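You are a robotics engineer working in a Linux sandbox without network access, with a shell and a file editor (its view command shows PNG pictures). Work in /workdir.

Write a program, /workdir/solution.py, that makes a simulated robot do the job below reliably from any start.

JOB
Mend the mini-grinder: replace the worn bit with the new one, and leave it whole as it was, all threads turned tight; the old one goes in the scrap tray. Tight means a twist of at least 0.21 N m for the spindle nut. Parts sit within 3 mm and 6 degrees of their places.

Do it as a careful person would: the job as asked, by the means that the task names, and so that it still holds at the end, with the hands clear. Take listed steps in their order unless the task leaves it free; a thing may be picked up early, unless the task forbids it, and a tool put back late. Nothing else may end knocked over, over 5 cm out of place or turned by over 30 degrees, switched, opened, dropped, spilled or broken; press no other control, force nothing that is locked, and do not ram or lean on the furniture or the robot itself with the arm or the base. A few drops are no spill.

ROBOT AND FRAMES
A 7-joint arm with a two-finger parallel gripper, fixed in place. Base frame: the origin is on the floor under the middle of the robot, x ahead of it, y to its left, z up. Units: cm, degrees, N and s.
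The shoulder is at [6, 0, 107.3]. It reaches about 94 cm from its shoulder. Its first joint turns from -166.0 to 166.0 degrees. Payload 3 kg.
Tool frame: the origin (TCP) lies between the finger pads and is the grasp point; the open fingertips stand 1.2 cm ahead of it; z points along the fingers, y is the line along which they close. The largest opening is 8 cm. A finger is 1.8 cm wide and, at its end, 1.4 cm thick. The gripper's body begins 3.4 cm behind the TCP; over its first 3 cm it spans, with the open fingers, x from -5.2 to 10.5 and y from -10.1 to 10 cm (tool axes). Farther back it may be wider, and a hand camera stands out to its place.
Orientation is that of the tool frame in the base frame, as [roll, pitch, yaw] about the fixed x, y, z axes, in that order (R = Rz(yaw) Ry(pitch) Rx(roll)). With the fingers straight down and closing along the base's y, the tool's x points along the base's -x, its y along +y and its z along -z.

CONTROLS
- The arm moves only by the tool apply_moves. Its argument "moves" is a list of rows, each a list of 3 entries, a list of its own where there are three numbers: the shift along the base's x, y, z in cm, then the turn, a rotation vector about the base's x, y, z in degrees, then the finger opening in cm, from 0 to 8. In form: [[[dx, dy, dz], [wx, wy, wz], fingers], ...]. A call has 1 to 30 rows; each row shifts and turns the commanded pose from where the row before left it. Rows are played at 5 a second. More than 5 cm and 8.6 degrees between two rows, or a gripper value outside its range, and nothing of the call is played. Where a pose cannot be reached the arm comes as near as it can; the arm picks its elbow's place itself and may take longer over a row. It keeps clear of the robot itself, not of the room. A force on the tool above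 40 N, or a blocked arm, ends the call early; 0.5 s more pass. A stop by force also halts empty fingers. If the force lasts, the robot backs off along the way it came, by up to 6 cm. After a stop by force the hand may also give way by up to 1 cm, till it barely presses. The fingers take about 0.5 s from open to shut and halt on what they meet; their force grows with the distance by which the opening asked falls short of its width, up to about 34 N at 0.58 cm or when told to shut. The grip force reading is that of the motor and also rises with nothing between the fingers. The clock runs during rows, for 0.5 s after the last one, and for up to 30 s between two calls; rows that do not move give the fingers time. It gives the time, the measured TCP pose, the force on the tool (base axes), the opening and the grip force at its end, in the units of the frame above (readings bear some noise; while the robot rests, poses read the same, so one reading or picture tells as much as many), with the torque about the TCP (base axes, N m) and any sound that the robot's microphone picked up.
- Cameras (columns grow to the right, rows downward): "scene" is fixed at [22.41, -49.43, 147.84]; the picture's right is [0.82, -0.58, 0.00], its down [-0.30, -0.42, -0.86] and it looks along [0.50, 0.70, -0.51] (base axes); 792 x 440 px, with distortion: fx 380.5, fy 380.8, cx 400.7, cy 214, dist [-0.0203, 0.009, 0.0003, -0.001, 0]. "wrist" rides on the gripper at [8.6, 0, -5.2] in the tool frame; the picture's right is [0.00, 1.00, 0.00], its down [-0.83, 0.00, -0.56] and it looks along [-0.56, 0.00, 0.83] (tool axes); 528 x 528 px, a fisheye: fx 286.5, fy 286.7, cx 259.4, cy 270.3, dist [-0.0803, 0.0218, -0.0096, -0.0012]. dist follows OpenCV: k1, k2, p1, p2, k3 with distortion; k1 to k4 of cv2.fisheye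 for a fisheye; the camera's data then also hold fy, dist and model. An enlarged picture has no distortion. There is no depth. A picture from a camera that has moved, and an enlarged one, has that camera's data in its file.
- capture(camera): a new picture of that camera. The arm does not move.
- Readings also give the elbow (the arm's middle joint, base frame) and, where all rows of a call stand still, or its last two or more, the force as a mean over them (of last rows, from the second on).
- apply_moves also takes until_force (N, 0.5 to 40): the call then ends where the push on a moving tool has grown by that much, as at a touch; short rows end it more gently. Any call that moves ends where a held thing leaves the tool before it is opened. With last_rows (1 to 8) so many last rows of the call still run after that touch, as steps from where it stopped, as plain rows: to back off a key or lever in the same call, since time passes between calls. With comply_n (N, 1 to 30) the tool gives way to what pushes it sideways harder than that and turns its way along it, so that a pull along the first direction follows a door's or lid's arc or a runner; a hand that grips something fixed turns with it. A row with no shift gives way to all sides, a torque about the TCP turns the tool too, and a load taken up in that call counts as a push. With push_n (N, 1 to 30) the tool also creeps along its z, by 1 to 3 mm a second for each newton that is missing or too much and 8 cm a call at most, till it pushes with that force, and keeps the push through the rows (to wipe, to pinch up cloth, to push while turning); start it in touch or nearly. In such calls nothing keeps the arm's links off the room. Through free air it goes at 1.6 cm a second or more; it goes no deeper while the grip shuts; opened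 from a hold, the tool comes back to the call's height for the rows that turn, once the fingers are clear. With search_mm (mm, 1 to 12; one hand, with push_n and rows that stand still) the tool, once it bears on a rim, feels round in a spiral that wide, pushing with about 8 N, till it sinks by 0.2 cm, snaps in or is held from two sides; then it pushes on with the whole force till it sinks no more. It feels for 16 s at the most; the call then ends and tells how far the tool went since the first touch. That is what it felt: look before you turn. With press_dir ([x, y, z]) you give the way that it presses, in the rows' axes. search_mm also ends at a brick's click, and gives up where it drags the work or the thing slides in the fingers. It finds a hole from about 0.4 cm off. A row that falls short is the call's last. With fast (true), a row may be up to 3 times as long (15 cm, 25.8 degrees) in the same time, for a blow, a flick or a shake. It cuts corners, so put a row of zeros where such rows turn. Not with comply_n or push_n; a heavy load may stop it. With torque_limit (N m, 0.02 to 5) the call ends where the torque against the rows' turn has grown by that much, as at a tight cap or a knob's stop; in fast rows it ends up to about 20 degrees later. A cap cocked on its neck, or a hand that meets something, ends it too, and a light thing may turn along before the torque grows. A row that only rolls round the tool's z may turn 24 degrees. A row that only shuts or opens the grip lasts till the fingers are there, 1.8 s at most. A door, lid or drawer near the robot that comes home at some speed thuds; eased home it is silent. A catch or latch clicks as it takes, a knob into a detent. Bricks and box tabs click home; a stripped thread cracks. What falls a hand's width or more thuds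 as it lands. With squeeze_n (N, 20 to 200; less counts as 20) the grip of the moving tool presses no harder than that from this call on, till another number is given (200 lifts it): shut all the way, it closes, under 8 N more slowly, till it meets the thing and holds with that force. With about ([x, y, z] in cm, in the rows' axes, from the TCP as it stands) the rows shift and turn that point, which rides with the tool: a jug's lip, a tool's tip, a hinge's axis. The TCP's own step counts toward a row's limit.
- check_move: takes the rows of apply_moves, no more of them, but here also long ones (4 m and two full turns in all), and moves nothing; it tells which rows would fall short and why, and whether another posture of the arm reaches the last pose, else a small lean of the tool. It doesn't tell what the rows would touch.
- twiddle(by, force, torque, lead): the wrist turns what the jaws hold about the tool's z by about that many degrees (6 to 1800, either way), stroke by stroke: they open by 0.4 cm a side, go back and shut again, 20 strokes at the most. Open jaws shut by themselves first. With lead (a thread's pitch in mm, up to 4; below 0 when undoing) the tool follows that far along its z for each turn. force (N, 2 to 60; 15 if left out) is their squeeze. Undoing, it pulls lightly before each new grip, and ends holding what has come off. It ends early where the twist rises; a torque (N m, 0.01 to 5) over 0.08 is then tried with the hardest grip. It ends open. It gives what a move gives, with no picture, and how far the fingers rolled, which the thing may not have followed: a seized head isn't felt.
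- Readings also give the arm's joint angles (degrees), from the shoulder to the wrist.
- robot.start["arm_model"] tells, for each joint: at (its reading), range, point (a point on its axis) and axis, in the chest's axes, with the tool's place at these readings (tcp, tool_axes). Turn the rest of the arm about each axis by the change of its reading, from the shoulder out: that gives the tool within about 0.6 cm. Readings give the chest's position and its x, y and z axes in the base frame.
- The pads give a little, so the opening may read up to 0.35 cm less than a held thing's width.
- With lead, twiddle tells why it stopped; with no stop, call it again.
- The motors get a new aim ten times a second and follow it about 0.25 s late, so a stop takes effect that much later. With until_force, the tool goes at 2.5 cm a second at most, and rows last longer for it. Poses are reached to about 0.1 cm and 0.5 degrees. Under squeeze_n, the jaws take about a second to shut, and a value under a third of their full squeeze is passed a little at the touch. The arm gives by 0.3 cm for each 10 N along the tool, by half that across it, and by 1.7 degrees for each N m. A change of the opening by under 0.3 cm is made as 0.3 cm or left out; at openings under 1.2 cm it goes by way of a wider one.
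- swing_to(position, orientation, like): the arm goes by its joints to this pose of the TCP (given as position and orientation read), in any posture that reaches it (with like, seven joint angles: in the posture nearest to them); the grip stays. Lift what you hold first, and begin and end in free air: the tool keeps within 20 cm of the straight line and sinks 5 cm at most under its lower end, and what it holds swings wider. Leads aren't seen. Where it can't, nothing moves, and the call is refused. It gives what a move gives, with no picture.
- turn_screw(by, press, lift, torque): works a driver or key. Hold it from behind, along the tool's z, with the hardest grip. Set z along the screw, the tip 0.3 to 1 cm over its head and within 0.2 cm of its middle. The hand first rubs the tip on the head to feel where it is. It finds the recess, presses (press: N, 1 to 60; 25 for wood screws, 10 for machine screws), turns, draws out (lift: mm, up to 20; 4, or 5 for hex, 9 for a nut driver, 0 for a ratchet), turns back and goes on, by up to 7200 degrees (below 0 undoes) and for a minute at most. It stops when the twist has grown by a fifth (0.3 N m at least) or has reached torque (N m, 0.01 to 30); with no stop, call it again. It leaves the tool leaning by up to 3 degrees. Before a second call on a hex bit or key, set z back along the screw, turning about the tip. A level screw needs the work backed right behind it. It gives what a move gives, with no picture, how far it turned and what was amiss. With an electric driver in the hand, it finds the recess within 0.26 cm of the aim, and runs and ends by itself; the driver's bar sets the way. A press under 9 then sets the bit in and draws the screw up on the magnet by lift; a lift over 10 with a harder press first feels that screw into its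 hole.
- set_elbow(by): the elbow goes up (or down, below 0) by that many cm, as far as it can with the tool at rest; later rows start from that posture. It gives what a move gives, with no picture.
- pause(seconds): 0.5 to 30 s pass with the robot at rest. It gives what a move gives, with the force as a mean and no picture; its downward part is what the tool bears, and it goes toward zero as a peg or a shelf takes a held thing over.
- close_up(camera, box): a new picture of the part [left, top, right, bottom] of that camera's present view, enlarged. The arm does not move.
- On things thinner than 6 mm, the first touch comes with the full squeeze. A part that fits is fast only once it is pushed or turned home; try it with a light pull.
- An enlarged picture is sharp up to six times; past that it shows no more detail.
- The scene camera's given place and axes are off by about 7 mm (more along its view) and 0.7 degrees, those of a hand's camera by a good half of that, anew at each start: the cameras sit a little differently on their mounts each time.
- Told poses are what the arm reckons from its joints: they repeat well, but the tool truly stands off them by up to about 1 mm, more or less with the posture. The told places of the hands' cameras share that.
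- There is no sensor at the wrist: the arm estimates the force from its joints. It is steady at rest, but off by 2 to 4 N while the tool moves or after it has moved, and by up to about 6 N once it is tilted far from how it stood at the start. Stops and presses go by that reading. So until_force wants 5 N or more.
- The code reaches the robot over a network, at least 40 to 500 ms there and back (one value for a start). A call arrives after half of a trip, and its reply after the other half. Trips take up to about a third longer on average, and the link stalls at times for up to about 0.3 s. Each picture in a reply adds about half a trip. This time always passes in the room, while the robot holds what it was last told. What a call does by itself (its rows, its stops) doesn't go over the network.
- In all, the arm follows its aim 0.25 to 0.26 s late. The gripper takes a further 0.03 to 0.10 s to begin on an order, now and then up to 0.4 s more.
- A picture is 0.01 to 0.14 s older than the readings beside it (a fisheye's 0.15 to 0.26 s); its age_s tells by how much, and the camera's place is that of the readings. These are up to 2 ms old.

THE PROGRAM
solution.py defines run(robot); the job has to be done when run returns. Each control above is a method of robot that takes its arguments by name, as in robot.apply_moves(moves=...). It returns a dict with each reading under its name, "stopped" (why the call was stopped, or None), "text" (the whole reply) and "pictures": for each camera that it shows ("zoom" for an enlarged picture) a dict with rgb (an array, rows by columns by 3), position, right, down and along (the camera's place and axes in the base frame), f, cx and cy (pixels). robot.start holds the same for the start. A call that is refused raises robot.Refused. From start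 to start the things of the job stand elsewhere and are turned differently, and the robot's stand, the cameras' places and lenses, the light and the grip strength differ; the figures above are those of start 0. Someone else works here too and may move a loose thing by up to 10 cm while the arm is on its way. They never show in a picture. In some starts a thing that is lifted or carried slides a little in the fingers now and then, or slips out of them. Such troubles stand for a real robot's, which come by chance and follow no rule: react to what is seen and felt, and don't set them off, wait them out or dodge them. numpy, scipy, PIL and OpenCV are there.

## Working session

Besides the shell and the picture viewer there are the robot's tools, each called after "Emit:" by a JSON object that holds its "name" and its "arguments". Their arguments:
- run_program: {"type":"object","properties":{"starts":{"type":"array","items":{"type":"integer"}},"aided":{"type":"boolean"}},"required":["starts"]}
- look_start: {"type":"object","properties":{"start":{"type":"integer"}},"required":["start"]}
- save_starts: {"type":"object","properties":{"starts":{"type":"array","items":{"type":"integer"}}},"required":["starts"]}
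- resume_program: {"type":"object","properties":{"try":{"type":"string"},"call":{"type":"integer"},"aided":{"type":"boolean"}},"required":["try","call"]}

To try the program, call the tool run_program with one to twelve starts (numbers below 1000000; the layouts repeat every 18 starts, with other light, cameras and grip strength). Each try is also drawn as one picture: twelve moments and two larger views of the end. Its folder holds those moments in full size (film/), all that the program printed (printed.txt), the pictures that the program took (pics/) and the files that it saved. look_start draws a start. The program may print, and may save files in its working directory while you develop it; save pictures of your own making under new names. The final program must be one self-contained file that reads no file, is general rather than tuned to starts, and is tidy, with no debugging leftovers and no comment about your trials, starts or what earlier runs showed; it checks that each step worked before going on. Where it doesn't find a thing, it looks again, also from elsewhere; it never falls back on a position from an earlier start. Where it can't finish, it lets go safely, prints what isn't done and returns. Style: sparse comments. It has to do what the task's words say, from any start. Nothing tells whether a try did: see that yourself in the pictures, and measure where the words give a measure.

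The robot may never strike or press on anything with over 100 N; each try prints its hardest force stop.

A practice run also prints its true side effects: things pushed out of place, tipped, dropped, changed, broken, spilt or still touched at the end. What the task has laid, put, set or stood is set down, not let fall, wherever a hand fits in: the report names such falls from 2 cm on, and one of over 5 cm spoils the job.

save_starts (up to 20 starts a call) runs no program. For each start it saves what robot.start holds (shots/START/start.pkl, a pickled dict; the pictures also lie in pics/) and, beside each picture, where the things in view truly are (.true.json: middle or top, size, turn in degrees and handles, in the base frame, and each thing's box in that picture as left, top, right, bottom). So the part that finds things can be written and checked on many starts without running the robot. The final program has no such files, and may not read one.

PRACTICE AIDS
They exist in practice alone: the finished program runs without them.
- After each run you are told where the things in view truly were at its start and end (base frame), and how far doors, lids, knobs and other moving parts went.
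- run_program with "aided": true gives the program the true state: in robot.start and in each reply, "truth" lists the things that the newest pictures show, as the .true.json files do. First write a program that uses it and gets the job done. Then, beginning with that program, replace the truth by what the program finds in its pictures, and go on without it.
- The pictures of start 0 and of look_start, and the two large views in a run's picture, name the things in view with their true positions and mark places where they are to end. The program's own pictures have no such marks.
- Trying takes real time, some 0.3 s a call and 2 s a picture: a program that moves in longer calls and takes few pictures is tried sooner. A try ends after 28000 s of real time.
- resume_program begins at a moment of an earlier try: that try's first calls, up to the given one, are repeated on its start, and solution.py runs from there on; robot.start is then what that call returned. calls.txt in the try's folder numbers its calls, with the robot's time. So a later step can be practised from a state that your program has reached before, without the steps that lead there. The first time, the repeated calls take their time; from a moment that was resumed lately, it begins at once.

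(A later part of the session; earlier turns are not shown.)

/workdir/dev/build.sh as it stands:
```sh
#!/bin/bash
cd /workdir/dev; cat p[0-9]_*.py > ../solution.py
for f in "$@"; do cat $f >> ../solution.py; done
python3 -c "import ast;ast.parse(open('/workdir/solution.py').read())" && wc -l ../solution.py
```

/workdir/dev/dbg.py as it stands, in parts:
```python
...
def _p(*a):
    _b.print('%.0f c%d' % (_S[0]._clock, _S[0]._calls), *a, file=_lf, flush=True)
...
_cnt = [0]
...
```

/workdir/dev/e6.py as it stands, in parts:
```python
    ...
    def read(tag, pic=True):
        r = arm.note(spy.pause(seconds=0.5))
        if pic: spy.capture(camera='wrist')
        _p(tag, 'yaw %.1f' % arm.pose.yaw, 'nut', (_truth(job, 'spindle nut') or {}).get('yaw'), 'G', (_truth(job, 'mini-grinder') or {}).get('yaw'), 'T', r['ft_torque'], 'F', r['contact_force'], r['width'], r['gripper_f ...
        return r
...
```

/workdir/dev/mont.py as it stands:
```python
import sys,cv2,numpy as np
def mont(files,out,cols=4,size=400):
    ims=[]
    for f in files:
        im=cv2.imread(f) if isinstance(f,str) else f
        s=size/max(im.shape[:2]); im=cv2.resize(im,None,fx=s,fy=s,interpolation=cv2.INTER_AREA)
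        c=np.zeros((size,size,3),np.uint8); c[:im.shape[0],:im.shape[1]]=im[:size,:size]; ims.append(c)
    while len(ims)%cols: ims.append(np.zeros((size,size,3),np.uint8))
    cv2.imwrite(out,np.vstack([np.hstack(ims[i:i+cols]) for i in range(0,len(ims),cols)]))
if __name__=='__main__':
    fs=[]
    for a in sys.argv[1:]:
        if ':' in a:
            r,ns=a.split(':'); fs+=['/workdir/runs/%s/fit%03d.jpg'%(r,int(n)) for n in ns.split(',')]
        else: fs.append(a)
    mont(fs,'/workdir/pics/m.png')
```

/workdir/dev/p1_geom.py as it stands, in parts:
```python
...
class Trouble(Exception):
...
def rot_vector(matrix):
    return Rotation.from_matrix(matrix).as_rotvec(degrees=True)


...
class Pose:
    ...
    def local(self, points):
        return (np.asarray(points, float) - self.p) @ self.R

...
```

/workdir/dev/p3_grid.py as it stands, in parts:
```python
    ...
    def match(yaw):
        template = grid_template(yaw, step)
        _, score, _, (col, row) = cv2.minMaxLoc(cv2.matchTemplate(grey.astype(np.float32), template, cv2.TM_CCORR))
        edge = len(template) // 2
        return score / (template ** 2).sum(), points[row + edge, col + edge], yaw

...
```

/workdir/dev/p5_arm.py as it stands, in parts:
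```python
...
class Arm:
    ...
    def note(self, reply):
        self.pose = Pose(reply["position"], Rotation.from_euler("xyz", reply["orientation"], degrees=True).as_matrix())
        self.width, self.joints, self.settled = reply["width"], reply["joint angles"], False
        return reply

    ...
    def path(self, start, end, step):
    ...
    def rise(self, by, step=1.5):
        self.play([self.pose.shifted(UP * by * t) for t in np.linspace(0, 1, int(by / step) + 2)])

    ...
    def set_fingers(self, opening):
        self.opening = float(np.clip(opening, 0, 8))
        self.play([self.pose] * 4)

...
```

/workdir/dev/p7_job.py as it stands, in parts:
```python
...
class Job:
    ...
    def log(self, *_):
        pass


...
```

Emit:
{"name": "resume_program", "arguments": {"try": "015_start6", "call": 200, "aided": true}}

```text
start 6: the program ran to its end; ended at 589 s after 7 calls; force stops 0; side effects: none; picture: runs/020_start6/film.png
truly, at the start (base frame, cm): mini-grinder middle [52.4, 23.5, 78.8], turned -19.0 degrees; new bit middle [62.6, 11.1, 74.2], turned 96.0 degrees; splash hood middle [53.4, 26.5, 83.9], turned -19.0 degrees; spindle nut middle [53.1, 25.8, 84.1], turned -19.0 degrees; worn bit middle [53.1, 25.8, 82.1], turned -19.0 degrees; mini scrap top [33.5, 41.5, 73.4], turned -47.0 degrees; scrap tray middle [33.5, 41.5, 74.4], turned -47.0 degrees
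truly, at the end (base frame, cm): mini-grinder middle [52.3, 23.6, 78.8], turned -19.0 degrees; new bit middle [53.1, 25.9, 82.1], turned -153.0 degrees; splash hood middle [48.3, 48.2, 76.3], turned -19.0 degrees; spindle nut middle [53.1, 25.9, 84.5], turned 146.0 degrees; worn bit middle [33.6, 41.3, 74.6], turned -19.0 degrees; mini scrap top [33.5, 41.5, 73.4], turned -47.0 degrees; spares board middle [71.3, 11.6, 74.0], turned -74.0 degrees; scrap tray middle [33.5, 41.5, 74.4], turned -47.0 degrees; grinder leaflet middle [78.1, 43.6, 86.3], turned -44.0 degrees
over [-108.1, 16.4, 138.7, 135.2, -12.8, 57.8, 10.0] [ 47.04  22.52 105.09] (np.float64(179.94488546365784), array([-0.04, -0.14,  0.  ]))
unwound [27.6, -12.3, 1.2, 135.6, 0.2, 56.6, -0.2] [ 47.01  22.52 105.08] (np.float64(180.02721172917137), array([-0.04, -0.14,  0.  ]))
back [27.1, 13.0, 1.7, 129.6, -0.8, 37.6, -41.6] [53.1  25.96 90.05] (np.float64(222.23786429362372), array([-0.19,  0.06,  0.  ]))
```

```bash
cd /workdir/dev; cat > drop.py <<'E'

# ---- injected drops (development)
_rng = [None]; _armed = [False]; _done = set(); _step = [0]
_att = Job.attempt
def _att2(self, step):
    _step[0] += 1; _cnt[0] = -10
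    return _att(self, step)
Job.attempt = _att2
_trav = Job.travel
def _trav2(self, target):
    if _rng[0] is None: _rng[0] = np.random.default_rng(int(self.robot.start['pictures']['scene']['rgb'].sum()) + SEED)
    rng = _rng[0]
    if not self.held or _step[0] in _done or np.linalg.norm(target.p - self.arm.pose.p) < 6: return _trav(self, target)
    _done.add(_step[0])
    if rng.random() > ODDS.get(self.held.name, 0.8): return _trav(self, target)
    arm = self.arm; legs = []; start = arm.pose; go = arm.go
    def fake(t, step=4.0, **k): legs.extend(arm.path(arm.pose, t, step)[1:]); arm.pose = t
    arm.go = fake; _trav(self, target); del arm.go; arm.pose = start
    n = int(rng.random() ** 1.3 * len(legs))
    poses = [start] + legs[:n + 2]
    rows = [[(b.p - a.p).tolist(), rot_vector(b.R @ a.R.T).tolist(), 0.0 if i < n - 1 else min(8, arm.width + 1.5)] for i, (a, b) in enumerate(zip(poses, poses[1:]))]
    for f in range(0, len(rows), 30): arm.note(self.robot.apply_moves(moves=rows[f:f + 30]))
    arm.rise(1.0); arm.set_fingers(0)
    _p('DROP', self.held.name, 'at', self.grinder.local(poses[min(n, len(poses) - 1)].p))
    raise Trouble('injected')
Job.travel = _trav2
def print(*a):
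    _p(*a)
    if not str(a[0]).startswith('Trouble'): _b.print(*[str(x)[:60] for x in a])
SEED = 0; ODDS = {}
E
./build.sh dbg.py drop.py
```

```text
1528 ../solution.py
```

Emit:
{"name": "run_program", "arguments": {"starts": [37,41,43,45,48,49,53,38], "aided": true}}

```text
start 37: the program ran to its end; ended at 839 s after 506 calls; force stops 0; side effects: mini worn was dropped, not set down; picture: runs/021_start37/film.png
truly, at the start (base frame, cm): mini-grinder middle [44.2, 28.3, 78.8], turned -41.0 degrees; new bit middle [64.9, 20.4, 74.2], turned 173.0 degrees; splash hood middle [46.3, 30.7, 83.9], turned -41.0 degrees; worn bit middle [45.8, 30.1, 82.1], turned -41.0 degrees; mini scrap top [37.1, 47.7, 73.4], turned -37.0 degrees; scrap tray middle [37.1, 47.7, 74.4], turned -37.0 degrees
truly, at the end (base frame, cm): mini-grinder middle [44.2, 28.3, 78.8], turned -41.0 degrees; new bit middle [45.8, 30.1, 82.1], turned -176.0 degrees; splash hood middle [28.3, 37.8, 76.3], turned -41.0 degrees; spindle nut middle [50.8, 20.8, 73.7], turned -154.0 degrees; worn bit middle [37.3, 47.5, 74.6], turned -7.0 degrees; mini scrap top [37.1, 47.7, 73.4], turned -37.0 degrees; spares board middle [70.5, 11.9, 74.0], turned -30.0 degrees; grinder leaflet middle [65.7, 48.2, 86.3], turned -44.0 degrees; scrap tray middle [37.1, 47.7, 74.4], turned -37.0 degrees
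Not done: screw the nut on tight; fit the hood; see that the worn bit

start 41: the program ran to its end; ended at 730 s after 304 calls; force stops 0; side effects: none; picture: runs/021_start41/film.png
truly, at the start (base frame, cm): mini-grinder middle [66.9, 40.7, 78.8], turned -57.0 degrees; new bit middle [69.2, 22.3, 74.2], turned 74.0 degrees; splash hood middle [69.6, 42.4, 83.9], turned -57.0 degrees; spindle nut middle [68.9, 42.0, 84.1], turned -57.0 degrees; worn bit middle [68.9, 42.0, 82.1], turned -57.0 degrees; mini scrap top [45.9, 62.1, 73.4], turned -44.0 degrees
truly, at the end (base frame, cm): mini-grinder middle [66.9, 40.7, 78.8], turned -57.0 degrees; new bit middle [69.0, 42.1, 82.1], turned 20.0 degrees; splash hood middle [69.5, 42.4, 83.9], turned -57.0 degrees; spindle nut middle [68.9, 42.1, 84.1], turned 71.0 degrees; worn bit middle [46.1, 61.8, 74.6], turned -63.0 degrees; mini scrap top [45.9, 62.1, 73.4], turned -44.0 degrees; grinder leaflet middle [82.0, 61.4, 86.3], turned -40.0 degrees; spares board middle [83.2, 28.5, 74.0], turned -71.0 degrees; scrap tray middle [45.9, 62.1, 74.4], turned -44.0 degrees
Done.

start 43: the program ran to its end; ended at 802 s after 335 calls; force stops 0; side effects: none; picture: runs/021_start43/film.png
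truly, at the start (base frame, cm): mini-grinder middle [50.4, 47.0, 78.8], turned -54.0 degrees; new bit middle [67.5, 37.7, 75.2], turned 62.0 degrees; splash hood middle [52.9, 48.9, 83.9], turned -54.0 degrees; spindle nut middle [52.3, 48.4, 84.1], turned -54.0 degrees; worn bit middle [52.3, 48.4, 82.1], turned -54.0 degrees; mini scrap top [32.6, 66.8, 73.4], turned -51.0 degrees; scrap tray middle [32.6, 66.8, 74.4], turned -51.0 degrees
truly, at the end (base frame, cm): mini-grinder middle [50.4, 47.0, 78.8], turned -54.0 degrees; new bit middle [52.3, 48.4, 82.1], turned 92.0 degrees; splash hood middle [52.9, 48.9, 83.9], turned -54.0 degrees; spindle nut middle [52.3, 48.5, 84.1], turned -152.0 degrees; worn bit middle [32.5, 66.7, 74.6], turned 11.0 degrees; mini scrap top [32.5, 66.9, 73.4], turned -51.0 degrees; spares board middle [64.7, 37.6, 74.0], turned -56.0 degrees; scrap tray middle [32.5, 66.9, 74.4], turned -51.0 degrees
Done.

start 45: the program ran to its end; ended at 981 s after 523 calls; force stops 0; side effects: none; picture: runs/021_start45/film.png
truly, at the start (base frame, cm): mini-grinder middle [59.1, 46.1, 78.8], turned -39.0 degrees; new bit middle [75.4, 29.8, 75.2], turned 31.0 degrees; splash hood middle [61.1, 48.5, 83.9], turned -39.0 degrees; spindle nut middle [60.6, 48.0, 84.1], turned -39.0 degrees; worn bit middle [60.6, 48.0, 82.1], turned -39.0 degrees; mini scrap top [43.9, 61.9, 73.4], turned -36.0 degrees; spares board middle [72.7, 25.0, 74.0], turned -11.0 degrees
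truly, at the end (base frame, cm): mini-grinder middle [59.2, 46.1, 78.8], turned -39.0 degrees; new bit middle [60.8, 48.0, 82.1], turned 32.0 degrees; splash hood middle [31.3, 64.9, 76.1], turned 0.0 degrees; spindle nut middle [60.7, 48.0, 84.1], turned -77.0 degrees; worn bit middle [42.9, 62.0, 74.6], turned 114.0 degrees; mini scrap top [43.0, 62.6, 73.4], turned -39.0 degrees; scrap tray middle [43.0, 62.6, 74.4], turned -39.0 degrees; grinder leaflet middle [72.8, 68.4, 86.3], turned -45.0 degrees
Not done: fit the hood; see that the worn bit is still in the tray

start 48: the program ran to its end; ended at 640 s after 360 calls; force stops 0; side effects: none; picture: runs/021_start48/film.png
truly, at the start (base frame, cm): mini-grinder middle [56.1, 45.1, 78.8], turned -51.0 degrees; new bit middle [69.6, 35.4, 74.2], turned 14.0 degrees; splash hood middle [58.5, 47.1, 83.9], turned -51.0 degrees; spindle nut middle [58.0, 46.6, 84.1], turned -51.0 degrees; worn bit middle [58.0, 46.6, 82.1], turned -51.0 degrees; mini scrap top [33.6, 53.0, 73.4], turned -5.0 degrees; scrap tray middle [33.6, 53.0, 74.4], turned -5.0 degrees
truly, at the end (base frame, cm): mini-grinder middle [56.1, 45.1, 78.8], turned -51.0 degrees; new bit middle [64.7, 39.9, 74.2], turned -14.0 degrees; splash hood middle [57.3, 22.8, 76.3], turned -51.0 degrees; spindle nut middle [38.9, 39.9, 73.7], turned 21.0 degrees; worn bit middle [33.5, 53.0, 74.6], turned -51.0 degrees; mini scrap top [33.6, 53.0, 73.4], turned -5.0 degrees; grinder leaflet middle [71.2, 65.1, 86.3], turned -38.0 degrees; scrap tray middle [33.6, 53.0, 74.4], turned -5.0 degrees; spares board middle [75.0, 24.0, 74.0], turned -54.0 degrees
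Not done: fit the new bit; screw the nut on tight; fit the hood; see t

start 49: the program ran to its end; ended at 812 s after 367 calls; force stops 0; side effects: mini worn was dropped, not set down; picture: runs/021_start49/film.png
truly, at the start (base frame, cm): mini-grinder middle [56.3, 53.8, 78.8], turned -8.0 degrees; new bit middle [67.7, 29.4, 74.2], turned -122.0 degrees; splash hood middle [56.8, 57.0, 83.9], turned -8.0 degrees; spindle nut middle [56.7, 56.2, 84.1], turned -8.0 degrees; worn bit middle [56.7, 56.2, 82.1], turned -8.0 degrees; mini scrap top [41.2, 68.7, 73.4], turned -49.0 degrees
truly, at the end (base frame, cm): mini-grinder middle [56.3, 53.9, 78.8], turned -8.0 degrees; new bit middle [56.7, 56.3, 82.1], turned -120.0 degrees; splash hood middle [56.8, 57.0, 83.9], turned -8.0 degrees; spindle nut middle [56.7, 56.3, 84.1], turned 39.0 degrees; worn bit middle [41.3, 68.6, 74.6], turned 22.0 degrees; mini scrap top [41.2, 68.7, 73.4], turned -49.0 degrees; scrap tray middle [41.2, 68.7, 74.4], turned -49.0 degrees; spares board middle [75.2, 41.8, 74.0], turned -38.0 degrees; grinder leaflet middle [67.4, 81.0, 86.3], turned -38.0 degrees
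Done.

start 53: the program ran to its end; ended at 845 s after 540 calls; force stops 0; side effects: mini worn was dropped, not set down; picture: runs/021_start53/film.png
truly, at the start (base frame, cm): mini-grinder middle [63.0, 32.2, 78.8], turned -9.0 degrees; new bit middle [75.7, 15.6, 74.2], turned 76.0 degrees; splash hood middle [63.5, 35.3, 83.9], turned -9.0 degrees; spindle nut middle [63.4, 34.6, 84.1], turned -9.0 degrees; worn bit middle [63.4, 34.6, 82.1], turned -9.0 degrees; mini scrap top [38.4, 44.1, 73.4], turned -56.0 degrees
truly, at the end (base frame, cm): mini-grinder middle [63.0, 32.2, 78.8], turned -9.0 degrees; new bit middle [99.4, -38.7, 74.3], turned -67.0 degrees; splash hood middle [50.1, 52.8, 76.3], turned -10.0 degrees; worn bit middle [38.5, 44.0, 74.6], turned -9.0 degrees; mini scrap top [38.4, 44.1, 73.4], turned -56.0 degrees; grinder leaflet middle [87.4, 42.4, 86.3], turned -43.0 degrees; scrap tray middle [38.4, 44.1, 74.4], turned -56.0 degrees; spares board middle [82.9, 20.3, 74.0], turned -31.0 degrees
Not done: fit the new bit; screw the nut on tight; fit the hood; see t

start 38: the program ran to its end; ended at 1133 s after 528 calls; force stops 0; side effects: none; picture: runs/021_start38/film.png
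truly, at the start (base frame, cm): mini-grinder middle [42.5, 34.6, 78.8], turned -52.0 degrees; new bit middle [54.9, 15.7, 74.2], turned 61.0 degrees; splash hood middle [45.0, 36.5, 83.9], turned -52.0 degrees; spindle nut middle [44.4, 36.1, 84.1], turned -52.0 degrees; worn bit middle [44.4, 36.1, 82.1], turned -52.0 degrees; mini scrap top [25.3, 46.8, 73.4], turned -63.0 degrees; spares board middle [69.9, 17.3, 74.0], turned -47.0 degrees
truly, at the end (base frame, cm): mini-grinder middle [42.5, 34.6, 78.8], turned -53.0 degrees; new bit middle [44.4, 36.1, 82.1], turned 61.0 degrees; splash hood middle [30.9, 65.9, 75.5], turned 35.0 degrees; spindle nut middle [44.4, 36.1, 84.1], turned 113.0 degrees; worn bit middle [25.0, 46.5, 74.6], turned -67.0 degrees; mini scrap top [25.2, 46.8, 73.4], turned -63.0 degrees; scrap tray middle [25.2, 46.8, 74.4], turned -63.0 degrees; grinder leaflet middle [56.9, 55.6, 86.3], turned -55.0 degrees
Not done: fit the hood; see that the worn bit is still in the tray
```

```bash
cd /workdir/runs; cat > ../dev/tl.py <<'E'
import sys,re
# troubles log: run, from-line pattern
def short(l):
    l=l.strip(); l=re.sub(r'^\d+ ','',l); l=re.sub(r'spindle |splash |Trouble: ','',l); l=re.sub(r'\s+',' ',l); return l[:110]
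for a in sys.argv[1:]:
    run,_,rng=a.partition(':'); L=open('/workdir/runs/%s/log.txt'%run).read().split('\n')
    print('==',run)
    lo,hi=[int(x) for x in rng.split('-')] if rng else (0,9999)
    for l in L:
        m=re.match(r'\d+ c(\d+) ',l)
        if not m or not lo<=int(m[1])<=hi or 'joints' in l or 'injected' in l: continue
        if rng or re.search('DROP|Trouble|search|CRASH',l): print(short(l))
E
python3 ../dev/tl.py 021_start37 021_start48 021_start53
```

```text
== 021_start37
c35 #1 search new bit [64.9 20.52 74.34] tilt 0 s0.88 err [-0. 0.12 0.14]
c52 DROP hood at [-0.05 0.95 11.43]
c60 #4 search hood [46.31 30.81 83.12] tilt 0 s0.73 err [0.01 0.21 0.04]
c101 DROP nut at [10.19 -4.07 8.84]
c110 #10 search nut [68.2 17.16 76.03] tilt 76 s0.01 err [17.4 -3.64 2.33]
c114 #11 search nut [47.58 19.62 82.47] tilt 81 s0.43 err [-3.22 -1.18 8.77]
c118 #12 search nut [67.06 15.94 77.06] tilt 75 s0.17 err [16.26 -4.86 3.36]
c122 #13 search nut [66.26 13.52 75.75] tilt 80 s0.15 err [15.46 -7.28 2.05]
c131 #14 search nut [68.06 17.29 76.39] tilt 78 s0.02 err [17.26 -3.51 2.69]
c137 #15 search nut [36.02 32.77 74.54] tilt 87 s0.10
c141 #16 search nut [26.58 43.99 74.66] tilt 86 s0.00
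c148 #17 search nut [50.85 20.93 73.7 ] tilt 1 s0.68 err [0.05 0.13 0. ]
c164 DROP worn bit at [-17.91 7.43 7.34]
c173 #20 search worn bit [37.69 47.09 74.55] tilt 7 s0.77 err [ 0.09 0.39 -0.05]
c202 the new bit is not where it was
c212 #25 search new bit [67.01 25.54 74.39] tilt 0 s0.93 err [0.01 0.14 0.19]
c224 DROP new bit at [14.31 7.9 7.17]
c233 #28 search new bit [62.18 27.06 74.39] tilt 0 s0.89 err [-0.02 0.16 0.19]
c268 the nut is not where it was
c278 #35 search nut [67.49 15.19 74.61] tilt 71 s0.02 err [16.69 -5.61 0.91]
c283 #36 search nut [45.18 32.54 80.94] tilt 90 s0.13
c288 #37 search nut [66.4 13.71 75.2 ] tilt 71 s0.01 err [15.6 -7.09 1.5 ]
c292 #38 search nut [66.3 13.39 75.53] tilt 81 s0.18 err [15.5 -7.41 1.83]
c301 #39 search nut [66.87 14.46 74.98] tilt 70 s0.00 err [16.07 -6.34 1.28]
c305 #40 search nut [67.85 16.22 75.1 ] tilt 71 s0.01 err [17.05 -4.58 1.4 ]
c309 #41 search nut [66.97 15.02 76.06] tilt 79 s0.11 err [16.17 -5.78 2.36]
c316 #42 search nut [50.83 20.93 73.76] tilt 1 s0.67 err [0.03 0.13 0.06]
c320 the nut is not where it was
c330 #44 search nut [67.42 15.24 74.98] tilt 86 s0.00 err [16.62 -5.56 1.28]
c335 #45 search nut [45.25 32.63 80.95] tilt 90 s0.10
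c340 #46 search nut [66.37 13.74 75.8 ] tilt 80 s0.12 err [15.57 -7.06 2.1 ]
c349 #47 search nut [66.52 13.71 74.76] tilt 70 s0.01 err [15.72 -7.09 1.06]
c355 #48 search nut [35.06 31.71 74.68] tilt 87 s0.26
c359 #49 search nut [24.88 40.75 71.03] tilt 86 s0.09
c366 #50 search nut [50.83 20.93 73.66] tilt 1 s0.70 err [ 0.03 0.13 -0.04]
c370 the nut is not where it was
c378 #52 search nut [50.77 20.88 73.81] tilt 0 s0.88 err [-0.03 0.08 0.11]
c382 the nut is not where it was
c391 #54 search nut [68.05 15.11 74.86] tilt 82 s0.17 err [17.25 -5.69 1.16]
c396 #55 search nut [45.23 32.61 81.07] tilt 90 s0.19
c400 #56 search nut [71.24 16.63 74.05] tilt 27 s0.05 err [20.44 -4.17 0.35]
c406 #57 search nut [31.12 34.23 74.67] tilt 88 s0.25
c414 #58 search nut [69.43 17.12 74.97] tilt 89 s0.20 err [18.63 -3.68 1.27]
c418 #59 search nut [68.01 15.45 75.42] tilt 88 s0.12 err [17.21 -5.35 1.72]
c424 #60 search nut [34.64 31.18 74.79] tilt 87 s0.13
c432 #61 search nut [50.85 20.9 73.84] tilt 1 s0.69 err [0.05 0.1 0.14]
c436 the nut is not where it was
c445 #63 search nut [67.43 16.17 76.82] tilt 78 s0.12 err [16.63 -4.63 3.12]
c449 #64 search nut [47.68 19.65 82.31] tilt 80 s0.42 err [-3.12 -1.15 8.61]
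c452 the nut is not where it was
c461 #66 search nut [68.02 15.98 76.46] tilt 89 s0.09 err [17.22 -4.82 2.76]
c466 #67 search nut [45.23 32.52 80.96] tilt 90 s0.16
c471 #68 search nut [69.79 17.89 75.3 ] tilt 14 s0.01 err [18.99 -2.91 1.6 ]
c475 #69 search nut [66.23 13.02 75.43] tilt 81 s0.17 err [15.43 -7.78 1.73]
c484 #70 search nut [68.32 15.24 75.52] tilt 86 s0.05 err [17.52 -5.56 1.82]
c488 #71 search nut [71.52 17.14 74.8 ] tilt 11 s0.03 err [20.72 -3.66 1.1 ]
c494 #72 search nut [29.15 42.42 74.96] tilt 78 s0.00
c501 #73 search nut [50.86 20.89 73.85] tilt 0 s0.68 err [0.06 0.09 0.15]
c505 the nut is not where it was
== 021_start48
c35 #1 search new bit [69.6 35.41 74.32] tilt 0 s0.86 err [-0. 0.01 0.12]
c52 DROP hood at [-0.05 0.91 11.35]
c60 #4 search hood [58.6 47.17 83.08] tilt 0 s0.83 err [ 0.01 0.08 -0. ]
c101 DROP nut at [ -6.79 -19.76 4.34]
c109 #10 search nut [38.84 39.93 73.77] tilt 1 s0.89 err [-0.06 0.03 0.07]
c125 DROP worn bit at [-6.73 -5.06 7.42]
c133 #13 search worn bit [75.8 23.4 74.58] tilt 90 s0.04 err [ 22.9 -24.6 -7.22]
c138 #14 search worn bit [52.92 47.98 81.92] tilt 0 s0.95 err [ 0.02 -0.02 0.12]
c176 DROP new bit at [7.95 1.03 7.18]
c184 #20 search new bit [18.68 91.55 74.86] tilt 90 s0.34 err [-46.02 51.65 0.66]
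c188 #21 search new bit [57.44 52.66 81.98] tilt 72 s0.46 err [-7.26 12.76 7.78]
c192 #22 search new bit [25.22 97.56 74.75] tilt 90 s0.29 err [-39.48 57.66 0.55]
c196 #23 search new bit [40.9 21.22 73.09] tilt 83 s0.36 err [-23.8 -18.68 -1.11]
c203 #24 search new bit [25.52 98.77 74.27] tilt 90 s0.30 err [-39.18 58.87 0.07]
c208 #25 search new bit [56.61 46.27 81.8 ] tilt 87 s0.33 err [-8.09 6.37 7.6 ]
c213 #26 search new bit [22.85 94.73 74.77] tilt 87 s0.14 err [-41.85 54.83 0.57]
c217 #27 search new bit [29.79 32.03 73.16] tilt 83 s0.39 err [-34.91 -7.87 -1.04]
c224 #28 search new bit [108.18 58.25 74.85] tilt 20 s0.38 err [43.48 18.35 0.65]
c229 #29 search new bit [56.59 45.28 83.87] tilt 89 s0.32 err [-8.11 5.38 9.67]
c234 #30 search new bit [64.78 39.96 74.27] tilt 0 s0.85 err [0.08 0.06 0.07]
c238 the new bit is not where it was
c247 #32 search new bit [19.06 91.78 75. ] tilt 90 s0.33 err [-45.64 51.88 0.8 ]
c252 #33 search new bit [56.57 46.19 81.85] tilt 87 s0.34 err [-8.13 6.29 7.65]
c257 #34 search new bit [24.98 97.61 74.77] tilt 90 s0.30 err [-39.72 57.71 0.57]
c261 #35 search new bit [34.28 26.57 74.71] tilt 88 s0.40 err [-30.42 -13.33 0.51]
c268 #36 search new bit [24.94 96.81 74.75] tilt 90 s0.27 err [-39.76 56.91 0.55]
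c273 #37 search new bit [55.69 45.83 84.39] tilt 82 s0.35 err [-9.01 5.93 10.19]
c278 #38 search new bit [21.7 94.55 74.75] tilt 90 s0.13 err [-43. 54.65 0.55]
c282 #39 search new bit [29.69 31.94 74.26] tilt 89 s0.42 err [-35.01 -7.96 0.06]
c289 #40 search new bit [107.95 58.63 74.81] tilt 20 s0.38 err [43.25 18.73 0.61]
c294 #41 search new bit [56.6 45.25 83.92] tilt 87 s0.39 err [-8.1 5.35 9.72]
c299 #42 search new bit [64.77 39.97 74.28] tilt 0 s0.85 err [0.07 0.07 0.08]
c303 the new bit is not where it was
c312 #44 search new bit [25.51 98.77 74.27] tilt 90 s0.30 err [-39.19 58.87 0.07]
c316 #45 search new bit [57.5 52.6 81.93] tilt 72 s0.49 err [-7.2 12.7 7.73]
c323 the fingers did not close on the new bit
c335 the fingers did not close on the new bit
c347 the fingers did not close on the new bit
c359 the fingers did not close on the new bit
== 021_start53
c34 #1 search new bit [75.74 15.78 74.37] tilt 0 s0.91 err [0.04 0.18 0.17]
c51 DROP hood at [-16.02 15.64 7.7 ]
c59 #4 search hood [50.01 52.95 75.56] tilt 1 s0.71 err [-0.08 0.13 0.08]
c101 DROP worn bit at [-23.06 4.74 7.29]
c109 #10 search worn bit [38.52 44.55 74.44] tilt 8 s0.67 err [ 0.22 0.35 -0.16]
c148 DROP new bit at [ 15.49 -16.56 4.7 ]
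c156 #16 search new bit [44.97 17.12 74.4 ] tilt 83 s0.36 err [-54.43 55.82 0.1 ]
c160 #17 search new bit [68.05 36.51 81.89] tilt 76 s0.30 err [-31.35 75.21 7.59]
c164 #18 search new bit [82.89 14.88 74.41] tilt 80 s0.13 err [-16.51 53.58 0.11]
c168 #19 search new bit [47.6 14.86 74.25] tilt 83 s0.42 err [-51.8 53.56 -0.05]
c175 #20 search new bit [81.65 85.58 74.78] tilt 22 s0.36 err [-17.75 124.28 0.48]
c180 #21 search new bit [62.4 33.47 83.12] tilt 80 s0.35 err [-37. 72.17 8.82]
c184 #22 search new bit [91.06 76.46 74.82] tilt 25 s0.38 err [ -8.34 115.16 0.52]
c189 #23 search new bit [26.32 87.22 74.76] tilt 90 s0.20 err [-73.08 125.92 0.46]
c196 #24 search new bit [60.03 3.33 76. ] tilt 84 s0.53 err [-39.37 42.03 1.7 ]
c199 the new bit is not where it was
c207 #26 search new bit [24.71 84.89 74.83] tilt 48 s0.21 err [-74.69 123.59 0.53]
c212 #27 search new bit [66.69 34.73 82.49] tilt 78 s0.33 err [-32.71 73.43 8.19]
c217 #28 search new bit [26.58 87.32 74.78] tilt 90 s0.21 err [-72.82 126.02 0.48]
c223 #29 search new bit [81.04 15.77 75.35] tilt 80 s0.12 err [-18.36 54.47 1.05]
c231 #30 search new bit [81.58 85.64 74.83] tilt 22 s0.37 err [-17.82 124.34 0.53]
c236 #31 search new bit [62.53 33.49 83. ] tilt 80 s0.33 err [-36.87 72.19 8.7 ]
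c240 #32 search new bit [90.85 76.78 74.8 ] tilt 25 s0.38 err [ -8.55 115.48 0.5 ]
c245 #33 search new bit [86.1 81.14 74.82] tilt 22 s0.37 err [-13.3 119.84 0.52]
c253 #34 search new bit [60.78 2.81 75.61] tilt 84 s0.51 err [-38.62 41.51 1.31]
c256 the new bit is not where it was
c265 #36 search new bit [81.01 86.21 74.83] tilt 22 s0.38 err [-18.39 124.91 0.53]
c270 #37 search new bit [68.07 30.78 82. ] tilt 77 s0.35 err [-31.33 69.48 7.7 ]
c275 #38 search new bit [57.78 5.54 74.52] tilt 84 s0.39 err [-41.62 44.24 0.22]
c279 #39 search new bit [60.57 3.05 75.64] tilt 84 s0.44 err [-38.83 41.75 1.34]
c286 #40 search new bit [81.82 85.52 74.81] tilt 22 s0.37 err [-17.58 124.22 0.51]
c291 #41 search new bit [62.52 33.52 82.88] tilt 81 s0.34 err [-36.88 72.22 8.58]
c295 #42 search new bit [90.84 76.95 74.78] tilt 25 s0.38 err [ -8.56 115.65 0.48]
c300 #43 search new bit [26.38 87.49 74.54] tilt 90 s0.16 err [-73.02 126.19 0.24]
c307 #44 search new bit [60.57 3.08 75.55] tilt 84 s0.43 err [-38.83 41.78 1.25]
c312 #45 search new bit [67.84 34.65 82.09] tilt 76 s0.32 err [-31.56 73.35 7.79]
c316 #46 search new bit [45.03 61.37 74.32] tilt 0 s0.00 err [-54.37 100.07 0.02]
c320 #47 search new bit [63.86 0.34 74.41] tilt 84 s0.43 err [-35.54 39.04 0.11]
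c327 #48 search new bit [77.23 17.77 75.19] tilt 81 s0.00 err [-22.17 56.47 0.89]
c332 #49 search new bit [61.74 33.67 82.92] tilt 81 s0.35 err [-37.66 72.37 8.62]
c337 #50 search new bit [81.22 15.51 75.55] tilt 76 s0.02 err [-18.18 54.21 1.25]
c343 #51 search new bit [45.51 52.17 75.12] tilt 90 s0.01 err [-53.89 90.87 0.82]
c351 #52 search new bit [15.92 77.11 75.95] tilt 75 s0.33 err [-83.48 115.81 1.65]
c356 #53 search new bit [62.31 33.41 83.17] tilt 78 s0.34 err [-37.09 72.11 8.87]
c361 #54 search new bit [26.72 87.28 74.66] tilt 90 s0.16 err [-72.68 125.98 0.36]
c365 #55 search new bit [25.2 85.36 74.42] tilt 90 s0.11 err [-74.2 124.06 0.12]
c365 the new bit was not found
c373 #56 search new bit [45.08 17. 74.4 ] tilt 83 s0.37 err [-54.32 55.7 0.1 ]
c377 #57 search new bit [63.03 33.57 81.79] tilt 79 s0.33 err [-36.37 72.27 7.49]
c382 #58 search new bit [80.82 15.78 75.73] tilt 79 s0.13 err [-18.58 54.48 1.43]
c386 #59 search new bit [47.59 14.76 74.4 ] tilt 83 s0.42 err [-51.81 53.46 0.1 ]
c393 #60 search new bit [81.67 85.62 74.79] tilt 22 s0.37 err [-17.73 124.32 0.49]
c398 #61 search new bit [62.43 33.5 83.04] tilt 80 s0.34 err [-36.97 72.2 8.74]
c403 #62 search new bit [89.02 78.33 74.8 ] tilt 22 s0.37 err [-10.38 117.03 0.5 ]
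c407 #63 search new bit [86.23 80.99 74.79] tilt 22 s0.38 err [-13.17 119.69 0.49]
c415 #64 search new bit [60.3 3.36 74.37] tilt 84 s0.41 err [-39.1 42.06 0.07]
c420 #65 search new bit [62.79 33.25 83.33] tilt 78 s0.37 err [-36.61 71.95 9.03]
c425 #66 search new bit [45.03 61.37 74.32] tilt 0 s0.00 err [-54.37 100.07 0.02]
c429 #67 search new bit [64.17 -2.03 74.87] tilt 68 s0.23 err [-35.23 36.67 0.57]
c436 #68 search new bit [77.35 17.89 75.26] tilt 75 s0.03 err [-22.05 56.59 0.96]
c441 #69 search new bit [64.21 34.49 81.09] tilt 79 s0.36 err [-35.19 73.19 6.79]
c446 #70 search new bit [81.2 15.76 74.74] tilt 74 s0.04 err [-18.2 54.46 0.44]
c452 #71 search new bit [45.65 52.25 74.84] tilt 90 s0.02 err [-53.75 90.95 0.54]
c459 #72 search new bit [15.78 77.52 74.84] tilt 75 s0.27 err [-83.62 116.22 0.54]
c464 #73 search new bit [62.36 33.42 83.14] tilt 79 s0.33 err [-37.04 72.12 8.84]
c469 #74 search new bit [27.5 86.08 75.09] tilt 90 s0.28 err [-71.9 124.78 0.79]
c473 #75 search new bit [25.37 85.9 74.38] tilt 90 s0.10 err [-74.03 124.6 0.08]
c473 the new bit was not found
c481 #76 search new bit [44.92 17.15 74.6 ] tilt 83 s0.38 err [-54.48 55.85 0.3 ]
c486 #77 search new bit [61.9 38.48 82. ] tilt 75 s0.39 err [-37.5 77.18 7.7 ]
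c491 #78 search new bit [82.93 14.86 74.39] tilt 80 s0.13 err [-16.47 53.56 0.09]
c495 #79 search new bit [47.55 14.82 74.52] tilt 83 s0.41 err [-51.85 53.52 0.22]
c498 the new bit is not where it was
c506 #81 search new bit [24.54 84.76 74.79] tilt 48 s0.18 err [-74.86 123.46 0.49]
c511 #82 search new bit [62.39 33.45 83.2 ] tilt 80 s0.35 err [-37.01 72.15 8.9 ]
c516 #83 search new bit [26.49 87.36 74.6 ] tilt 90 s0.18 err [-72.91 126.06 0.3 ]
c522 #84 search new bit [81.12 15.77 75.22] tilt 79 s0.09 err [-18.28 54.47 0.92]
c530 #85 search new bit [81.93 85.39 74.78] tilt 22 s0.36 err [-17.47 124.09 0.48]
c535 #86 search new bit [62.21 33.5 83.2 ] tilt 80 s0.33 err [-37.19 72.2 8.9 ]
c539 #87 search new bit [91.19 76.48 74.79] tilt 25 s0.38 err [ -8.21 115.18 0.49]
c539 there is no room to take the new bit
```

```bash
cd /workdir/runs; python3 ../dev/tl.py 021_start45 021_start38 021_start41 021_start43 021_start49
```

```text
== 021_start45
c34 #1 search new bit [75.44 29.83 75.33] tilt 0 s0.90 err [0.04 0.03 0.13]
c50 DROP hood at [-13.02 -8.86 11.71]
c58 #4 search hood [31.63 55.19 75.6 ] tilt 90 s0.82 err [0.01 0.01 0.1 ]
c77 DROP nut at [ 1.99 -3.22 10.25]
c85 #7 search nut [36.23 54.57 74.88] tilt 83 s0.00 err [-23.97 9.67 -6.42]
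c89 #8 search nut [60.19 44.94 81.39] tilt 2 s0.86 err [-0.01 0.04 0.09]
c125 DROP worn bit at [-10.94 0.12 7.39]
c134 #14 search worn bit [55.99 59.72 74.39] tilt 90 s0.98 err [-0.01 0.02 0.09]
c175 DROP new bit at [22.88 -4.85 7.29]
c183 #20 search new bit [75.55 29.63 75.3 ] tilt 0 s0.89 err [0.05 0.03 0.1 ]
c227 DROP nut at [ 11.38 -18.47 -4. ]
c235 #28 search nut [57.85 26.29 73.83] tilt 0 s0.83 err [-0.05 -0.01 0.13]
c339 DROP hood at [-34.58 -6.25 4.01]
c347 #42 search hood [31.32 63.53 76.91] tilt 5 s0.39 err [ 0.06 -1.43 1.63]
c354 #43 search hood [31.3 63.68 76.86] tilt 179 s0.41 err [ 0.01 -1.22 -0.06]
c361 #44 search hood [31.33 64.1 76.19] tilt 97 s0.40 err [ 0.02 0.02 -0.02]
c370 #45 search hood [31.34 63.49 77. ] tilt 4 s0.38 err [ 0.06 -1.46 1.71]
c377 #46 search hood [31.31 63.46 77.12] tilt 176 s0.40 err [ 0.03 -1.38 0.2 ]
c377 the hood was not found
c385 #47 search hood [31.32 63.91 76.52] tilt 97 s0.49 err [ 0.02 -0.18 0.32]
c392 #48 search hood [31.3 63.39 77.24] tilt 175 s0.42 err [ 0.02 -1.44 0.32]
c399 #49 search hood [31.36 64.03 76.26] tilt 96 s0.39 err [ 0.05 -0.06 0.07]
c408 #50 search hood [31.39 63.93 76.54] tilt 98 s0.38 err [ 0.08 -0.16 0.32]
c415 #51 search hood [31.28 64.07 76.23] tilt 83 s0.40 err [-0.01 -1.65 0.23]
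c415 the hood was not found
c423 #52 search hood [31.56 63.91 76.51] tilt 96 s0.38 err [ 0.24 -0.18 0.32]
c430 #53 search hood [31.32 63.65 76.85] tilt 178 s0.42 err [ 0.04 -1.25 -0.07]
c437 #54 search hood [31.07 63.61 76.76] tilt 5 s0.39 err [-0.26 -1.36 1.48]
c446 #55 search hood [31.24 63.99 76.42] tilt 99 s0.42 err [-0.07 -0.1 0.19]
c453 #56 search hood [31.31 63.55 77.05] tilt 177 s0.39 err [ 0.02 -1.32 0.13]
c453 the hood was not found
c461 #57 search hood [31.26 63.98 76.44] tilt 99 s0.39 err [-0.05 -0.11 0.21]
c468 #58 search hood [31.3 63.44 77.16] tilt 175 s0.41 err [ 0.01 -1.39 0.24]
c475 #59 search hood [31.63 64.02 76.29] tilt 95 s0.37 err [ 0.33 -0.07 0.12]
c484 #60 search hood [31.21 63.99 76.36] tilt 99 s0.38 err [-0.09 -0.1 0.12]
c491 #61 search hood [31.69 63.95 76.54] tilt 99 s0.40 err [ 0.38 -0.14 0.31]
c491 the hood was not found
c499 #62 search hood [31.32 63.42 77.12] tilt 173 s0.37 err [ 0.05 -1.39 0.21]
c506 #63 search hood [31.29 63.67 76.84] tilt 179 s0.42 err [ 0.01 -1.23 -0.08]
c510 the hood is not where it was
c518 #65 search hood [31.31 64.16 76.19] tilt 94 s0.47 err [0. 0.08 0.04]
c522 the hood is not where it was
== 021_start38
c33 #1 search new bit [54.88 15.72 74.33] tilt 0 s0.88 err [-0.02 0.02 0.13]
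c49 DROP hood at [-33.44 3.95 10.37]
c58 #4 search hood [26.38 65.5 75.52] tilt 1 s0.75 err [-0.03 -0. 0.04]
c102 DROP worn bit at [-20.13 -8.66 2.89]
c110 #10 search worn bit [25.03 46.85 74.49] tilt 7 s0.72 err [ 0.13 0.25 -0.11]
c257 DROP hood at [-8.59 1.35 11.69]
c266 #30 search hood [32.41 56.19 77.07] tilt 150 s0.88 err [-0.08 0.07 0.15]
c294 #34 search hood [ 4.39 54.52 77.03] tilt 150 s0.84 err [-0.09 -0.03 0.12]
c321 #38 search hood [23.24 74.18 77.07] tilt 149 s0.78 err [0.03 0.01 0.16]
c350 #42 search hood [29.87 69.55 77.03] tilt 150 s0.73 err [0.04 0.01 0.12]
c378 #46 search hood [29.15 71.72 77.08] tilt 149 s0.79 err [-0.03 0.01 0.17]
c401 the hood would not stand up
c409 #50 search hood [30.39 69.43 77.04] tilt 150 s0.87 err [0.09 0.04 0.13]
c436 #54 search hood [27.3 71.33 77.1 ] tilt 149 s0.83 err [-0. 0.06 0.2 ]
c465 #58 search hood [29.7 70.25 77.06] tilt 149 s0.77 err [0.01 0.05 0.16]
c492 #62 search hood [31.39 65.21 75.53] tilt 90 s0.82 err [ 0.02 -0.02 0.02]
c492 there is no room to take the hood
c501 #63 search hood [31.37 65.2 75.5 ] tilt 90 s0.82 err [-0.01 -0.03 0. ]
c501 there is no room to take the hood
c510 #64 search hood [31.38 65.21 75.53] tilt 90 s0.81 err [ 0. -0.03 0.03]
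c510 there is no room to take the hood
c519 #65 search hood [31.37 65.21 75.53] tilt 90 s0.82 err [-0.01 -0.03 0.03]
c519 there is no room to take the hood
c527 #66 search hood [31.37 65.21 75.51] tilt 90 s0.81 err [-0. -0.03 0.01]
c527 there is no room to take the hood
== 021_start41
c34 #1 search new bit [69.2 22.4 74.42] tilt 0 s0.99 err [-0. 0.1 0.22]
c50 DROP hood at [-0.06 0.92 11.62]
c58 #4 search hood [69.63 42.43 83.17] tilt 2 s0.79 err [0. 0.02 0.09]
c95 a move was stopped: stopped in row 30: the held thing left the tool; the commanded pose is now the measure
c103 #10 search nut [74.29 13.26 73.9 ] tilt 0 s0.86 err [0.09 0.06 0.2 ]
c177 DROP nut at [ 27.03 -11.14 6.7 ]
c185 #21 search nut [74.38 13.3 73.91] tilt 0 s0.84 err [-0.02 -0. 0.21]
c270 DROP hood at [-11.05 -14.8 11.62]
c278 #33 search hood [48.52 43.31 75.58] tilt 2 s0.75 err [-0. 0. 0.1]
== 021_start43
c34 #1 search new bit [67.53 37.72 75.39] tilt 0 s0.88 err [0.03 0.02 0.19]
c51 DROP hood at [30.4 -2.2 9. ]
c59 #4 search hood [65.39 16.1 75.54] tilt 1 s0.85 err [0.07 0. 0.06]
c78 DROP nut at [17.37 -8.34 6.79]
c86 #7 search nut [57.79 28.5 73.94] tilt 87 s0.70 err [ 0.39 0.1 -0.46]
c102 DROP worn bit at [-20.55 -4.06 7.3 ]
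c110 #10 search worn bit [38.48 61.52 74.38] tilt 0 s0.93 err [-0.02 0.02 0.18]
c115 the fingers met something on the way to the worn bit
c159 DROP new bit at [17.64 6.04 -0.01]
c167 #17 search new bit [67.54 37.72 75.41] tilt 0 s0.88 err [0.04 0.02 0.21]
c205 DROP nut at [ 15.53 -12.17 -1.09]
c213 #24 search nut [51.42 28.41 73.84] tilt 0 s0.85 err [0.02 0.01 0.14]
c297 DROP hood at [33.87 -8.46 3.48]
c305 #36 search hood [65.42 16.05 75.55] tilt 2 s0.76 err [0. 0.03 0.07]
== 021_start49
c33 #1 search new bit [67.81 29.43 74.39] tilt 0 s0.98 err [0.11 0.03 0.19]
c76 DROP nut at [ 1.22 -10.95 8.51]
c84 #7 search nut [56.45 45.74 81.35] tilt 1 s0.83 err [0.05 0.04 0.05]
c119 DROP worn bit at [-17.04 10.03 5.81]
c127 #13 search worn bit [40.58 69.34 74.57] tilt 8 s0.70 err [ 0.18 0.24 -0.03]
c166 DROP new bit at [ 14.76 -24.91 1.93]
c174 #19 search new bit [67.82 29.49 74.37] tilt 0 s0.99 err [ 0.02 -0.01 0.17]
c218 DROP nut at [ 2.27 -19.46 -3.97]
c226 #27 search nut [56.16 36.5 73.78] tilt 1 s0.86 err [0.06 0. 0.08]
c329 DROP hood at [-16.71 -5.22 8.98]
c337 #41 search hood [40.65 52.87 75.57] tilt 0 s0.76 err [0.04 0.07 0.09]
```

```bash
cd /workdir/dev; python3 tl.py 021_start38:266-322 | cut -c1-100; python3 tl.py 021_start45:58-70 021_start45:328-340| cut -c1-100; python3 mont.py 021_start38:30,32,33,62 021_start45:4,41,44,47
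```

```text
== 021_start38
c266 #30 search hood [32.41 56.19 77.07] tilt 150 s0.88 err [-0.08 0.07 0.15]
c270 #31 see hood [32.34 56.13 77.08] tilt 150 s0.86 err [-0.15 0.02 0.18]
c276 #32 held hood [ 3.13 -0.07 -0.99] ax [ 0.84 -0.02 0.55] s0.80 err [-0.03 0.02 0.02]
c281 #33 held hood [ 3.12 -0.13 -0.99] ax [ 0.83 -0.01 0.55] s0.83 err [ 0.15 -0.1 -0.09]
c294 #34 search hood [ 4.39 54.52 77.03] tilt 150 s0.84 err [-0.09 -0.03 0.12]
c297 #35 see hood [ 4.46 54.55 76.95] tilt 150 s0.84 err [-0.02 0.01 0.04]
c303 #36 held hood [-0.61 -0.02 4.74] ax [-0.98 0.01 0.18] s0.81 err [ 0.03 0.01 -0.02]
c308 #37 held hood [-0.7 -0.04 4.79] ax [-0.98 0.01 0.18] s0.84 err [ 0.05 -0.02 0.02]
c321 #38 search hood [23.24 74.18 77.07] tilt 149 s0.78 err [0.03 0.01 0.16]
== 021_start45
c58 #4 search hood [31.63 55.19 75.6 ] tilt 90 s0.82 err [0.01 0.01 0.1 ]
c65 #5 see nut [60.64 47.96 84.17] tilt 0 s0.90 err [ 0.04 -0.04 0.07]
c68 twiddle -1440 [60.64, 48.02, 85.51] 4.22 -920.0 6 None
c69 twiddle -1440 [60.63, 48.01, 85.93] 4.22 -900.0 6 None
c70 twiddle -1440 [60.6, 47.94, 86.55] 2.72 -360.0 3 it has come off its thread and is still held
== 021_start45
c330 #40 see hood [31.66 55.18 75.57] tilt 90 s0.82 err [0.05 0. 0.06]
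c336 #41 held hood [ 2.94 -0.02 2.91] ax [-0.82 0. -0.57] s0.81 err [ 0.05 0.02 -0.05]
c339 DROP hood at [-34.58 -6.25 4.01]
```

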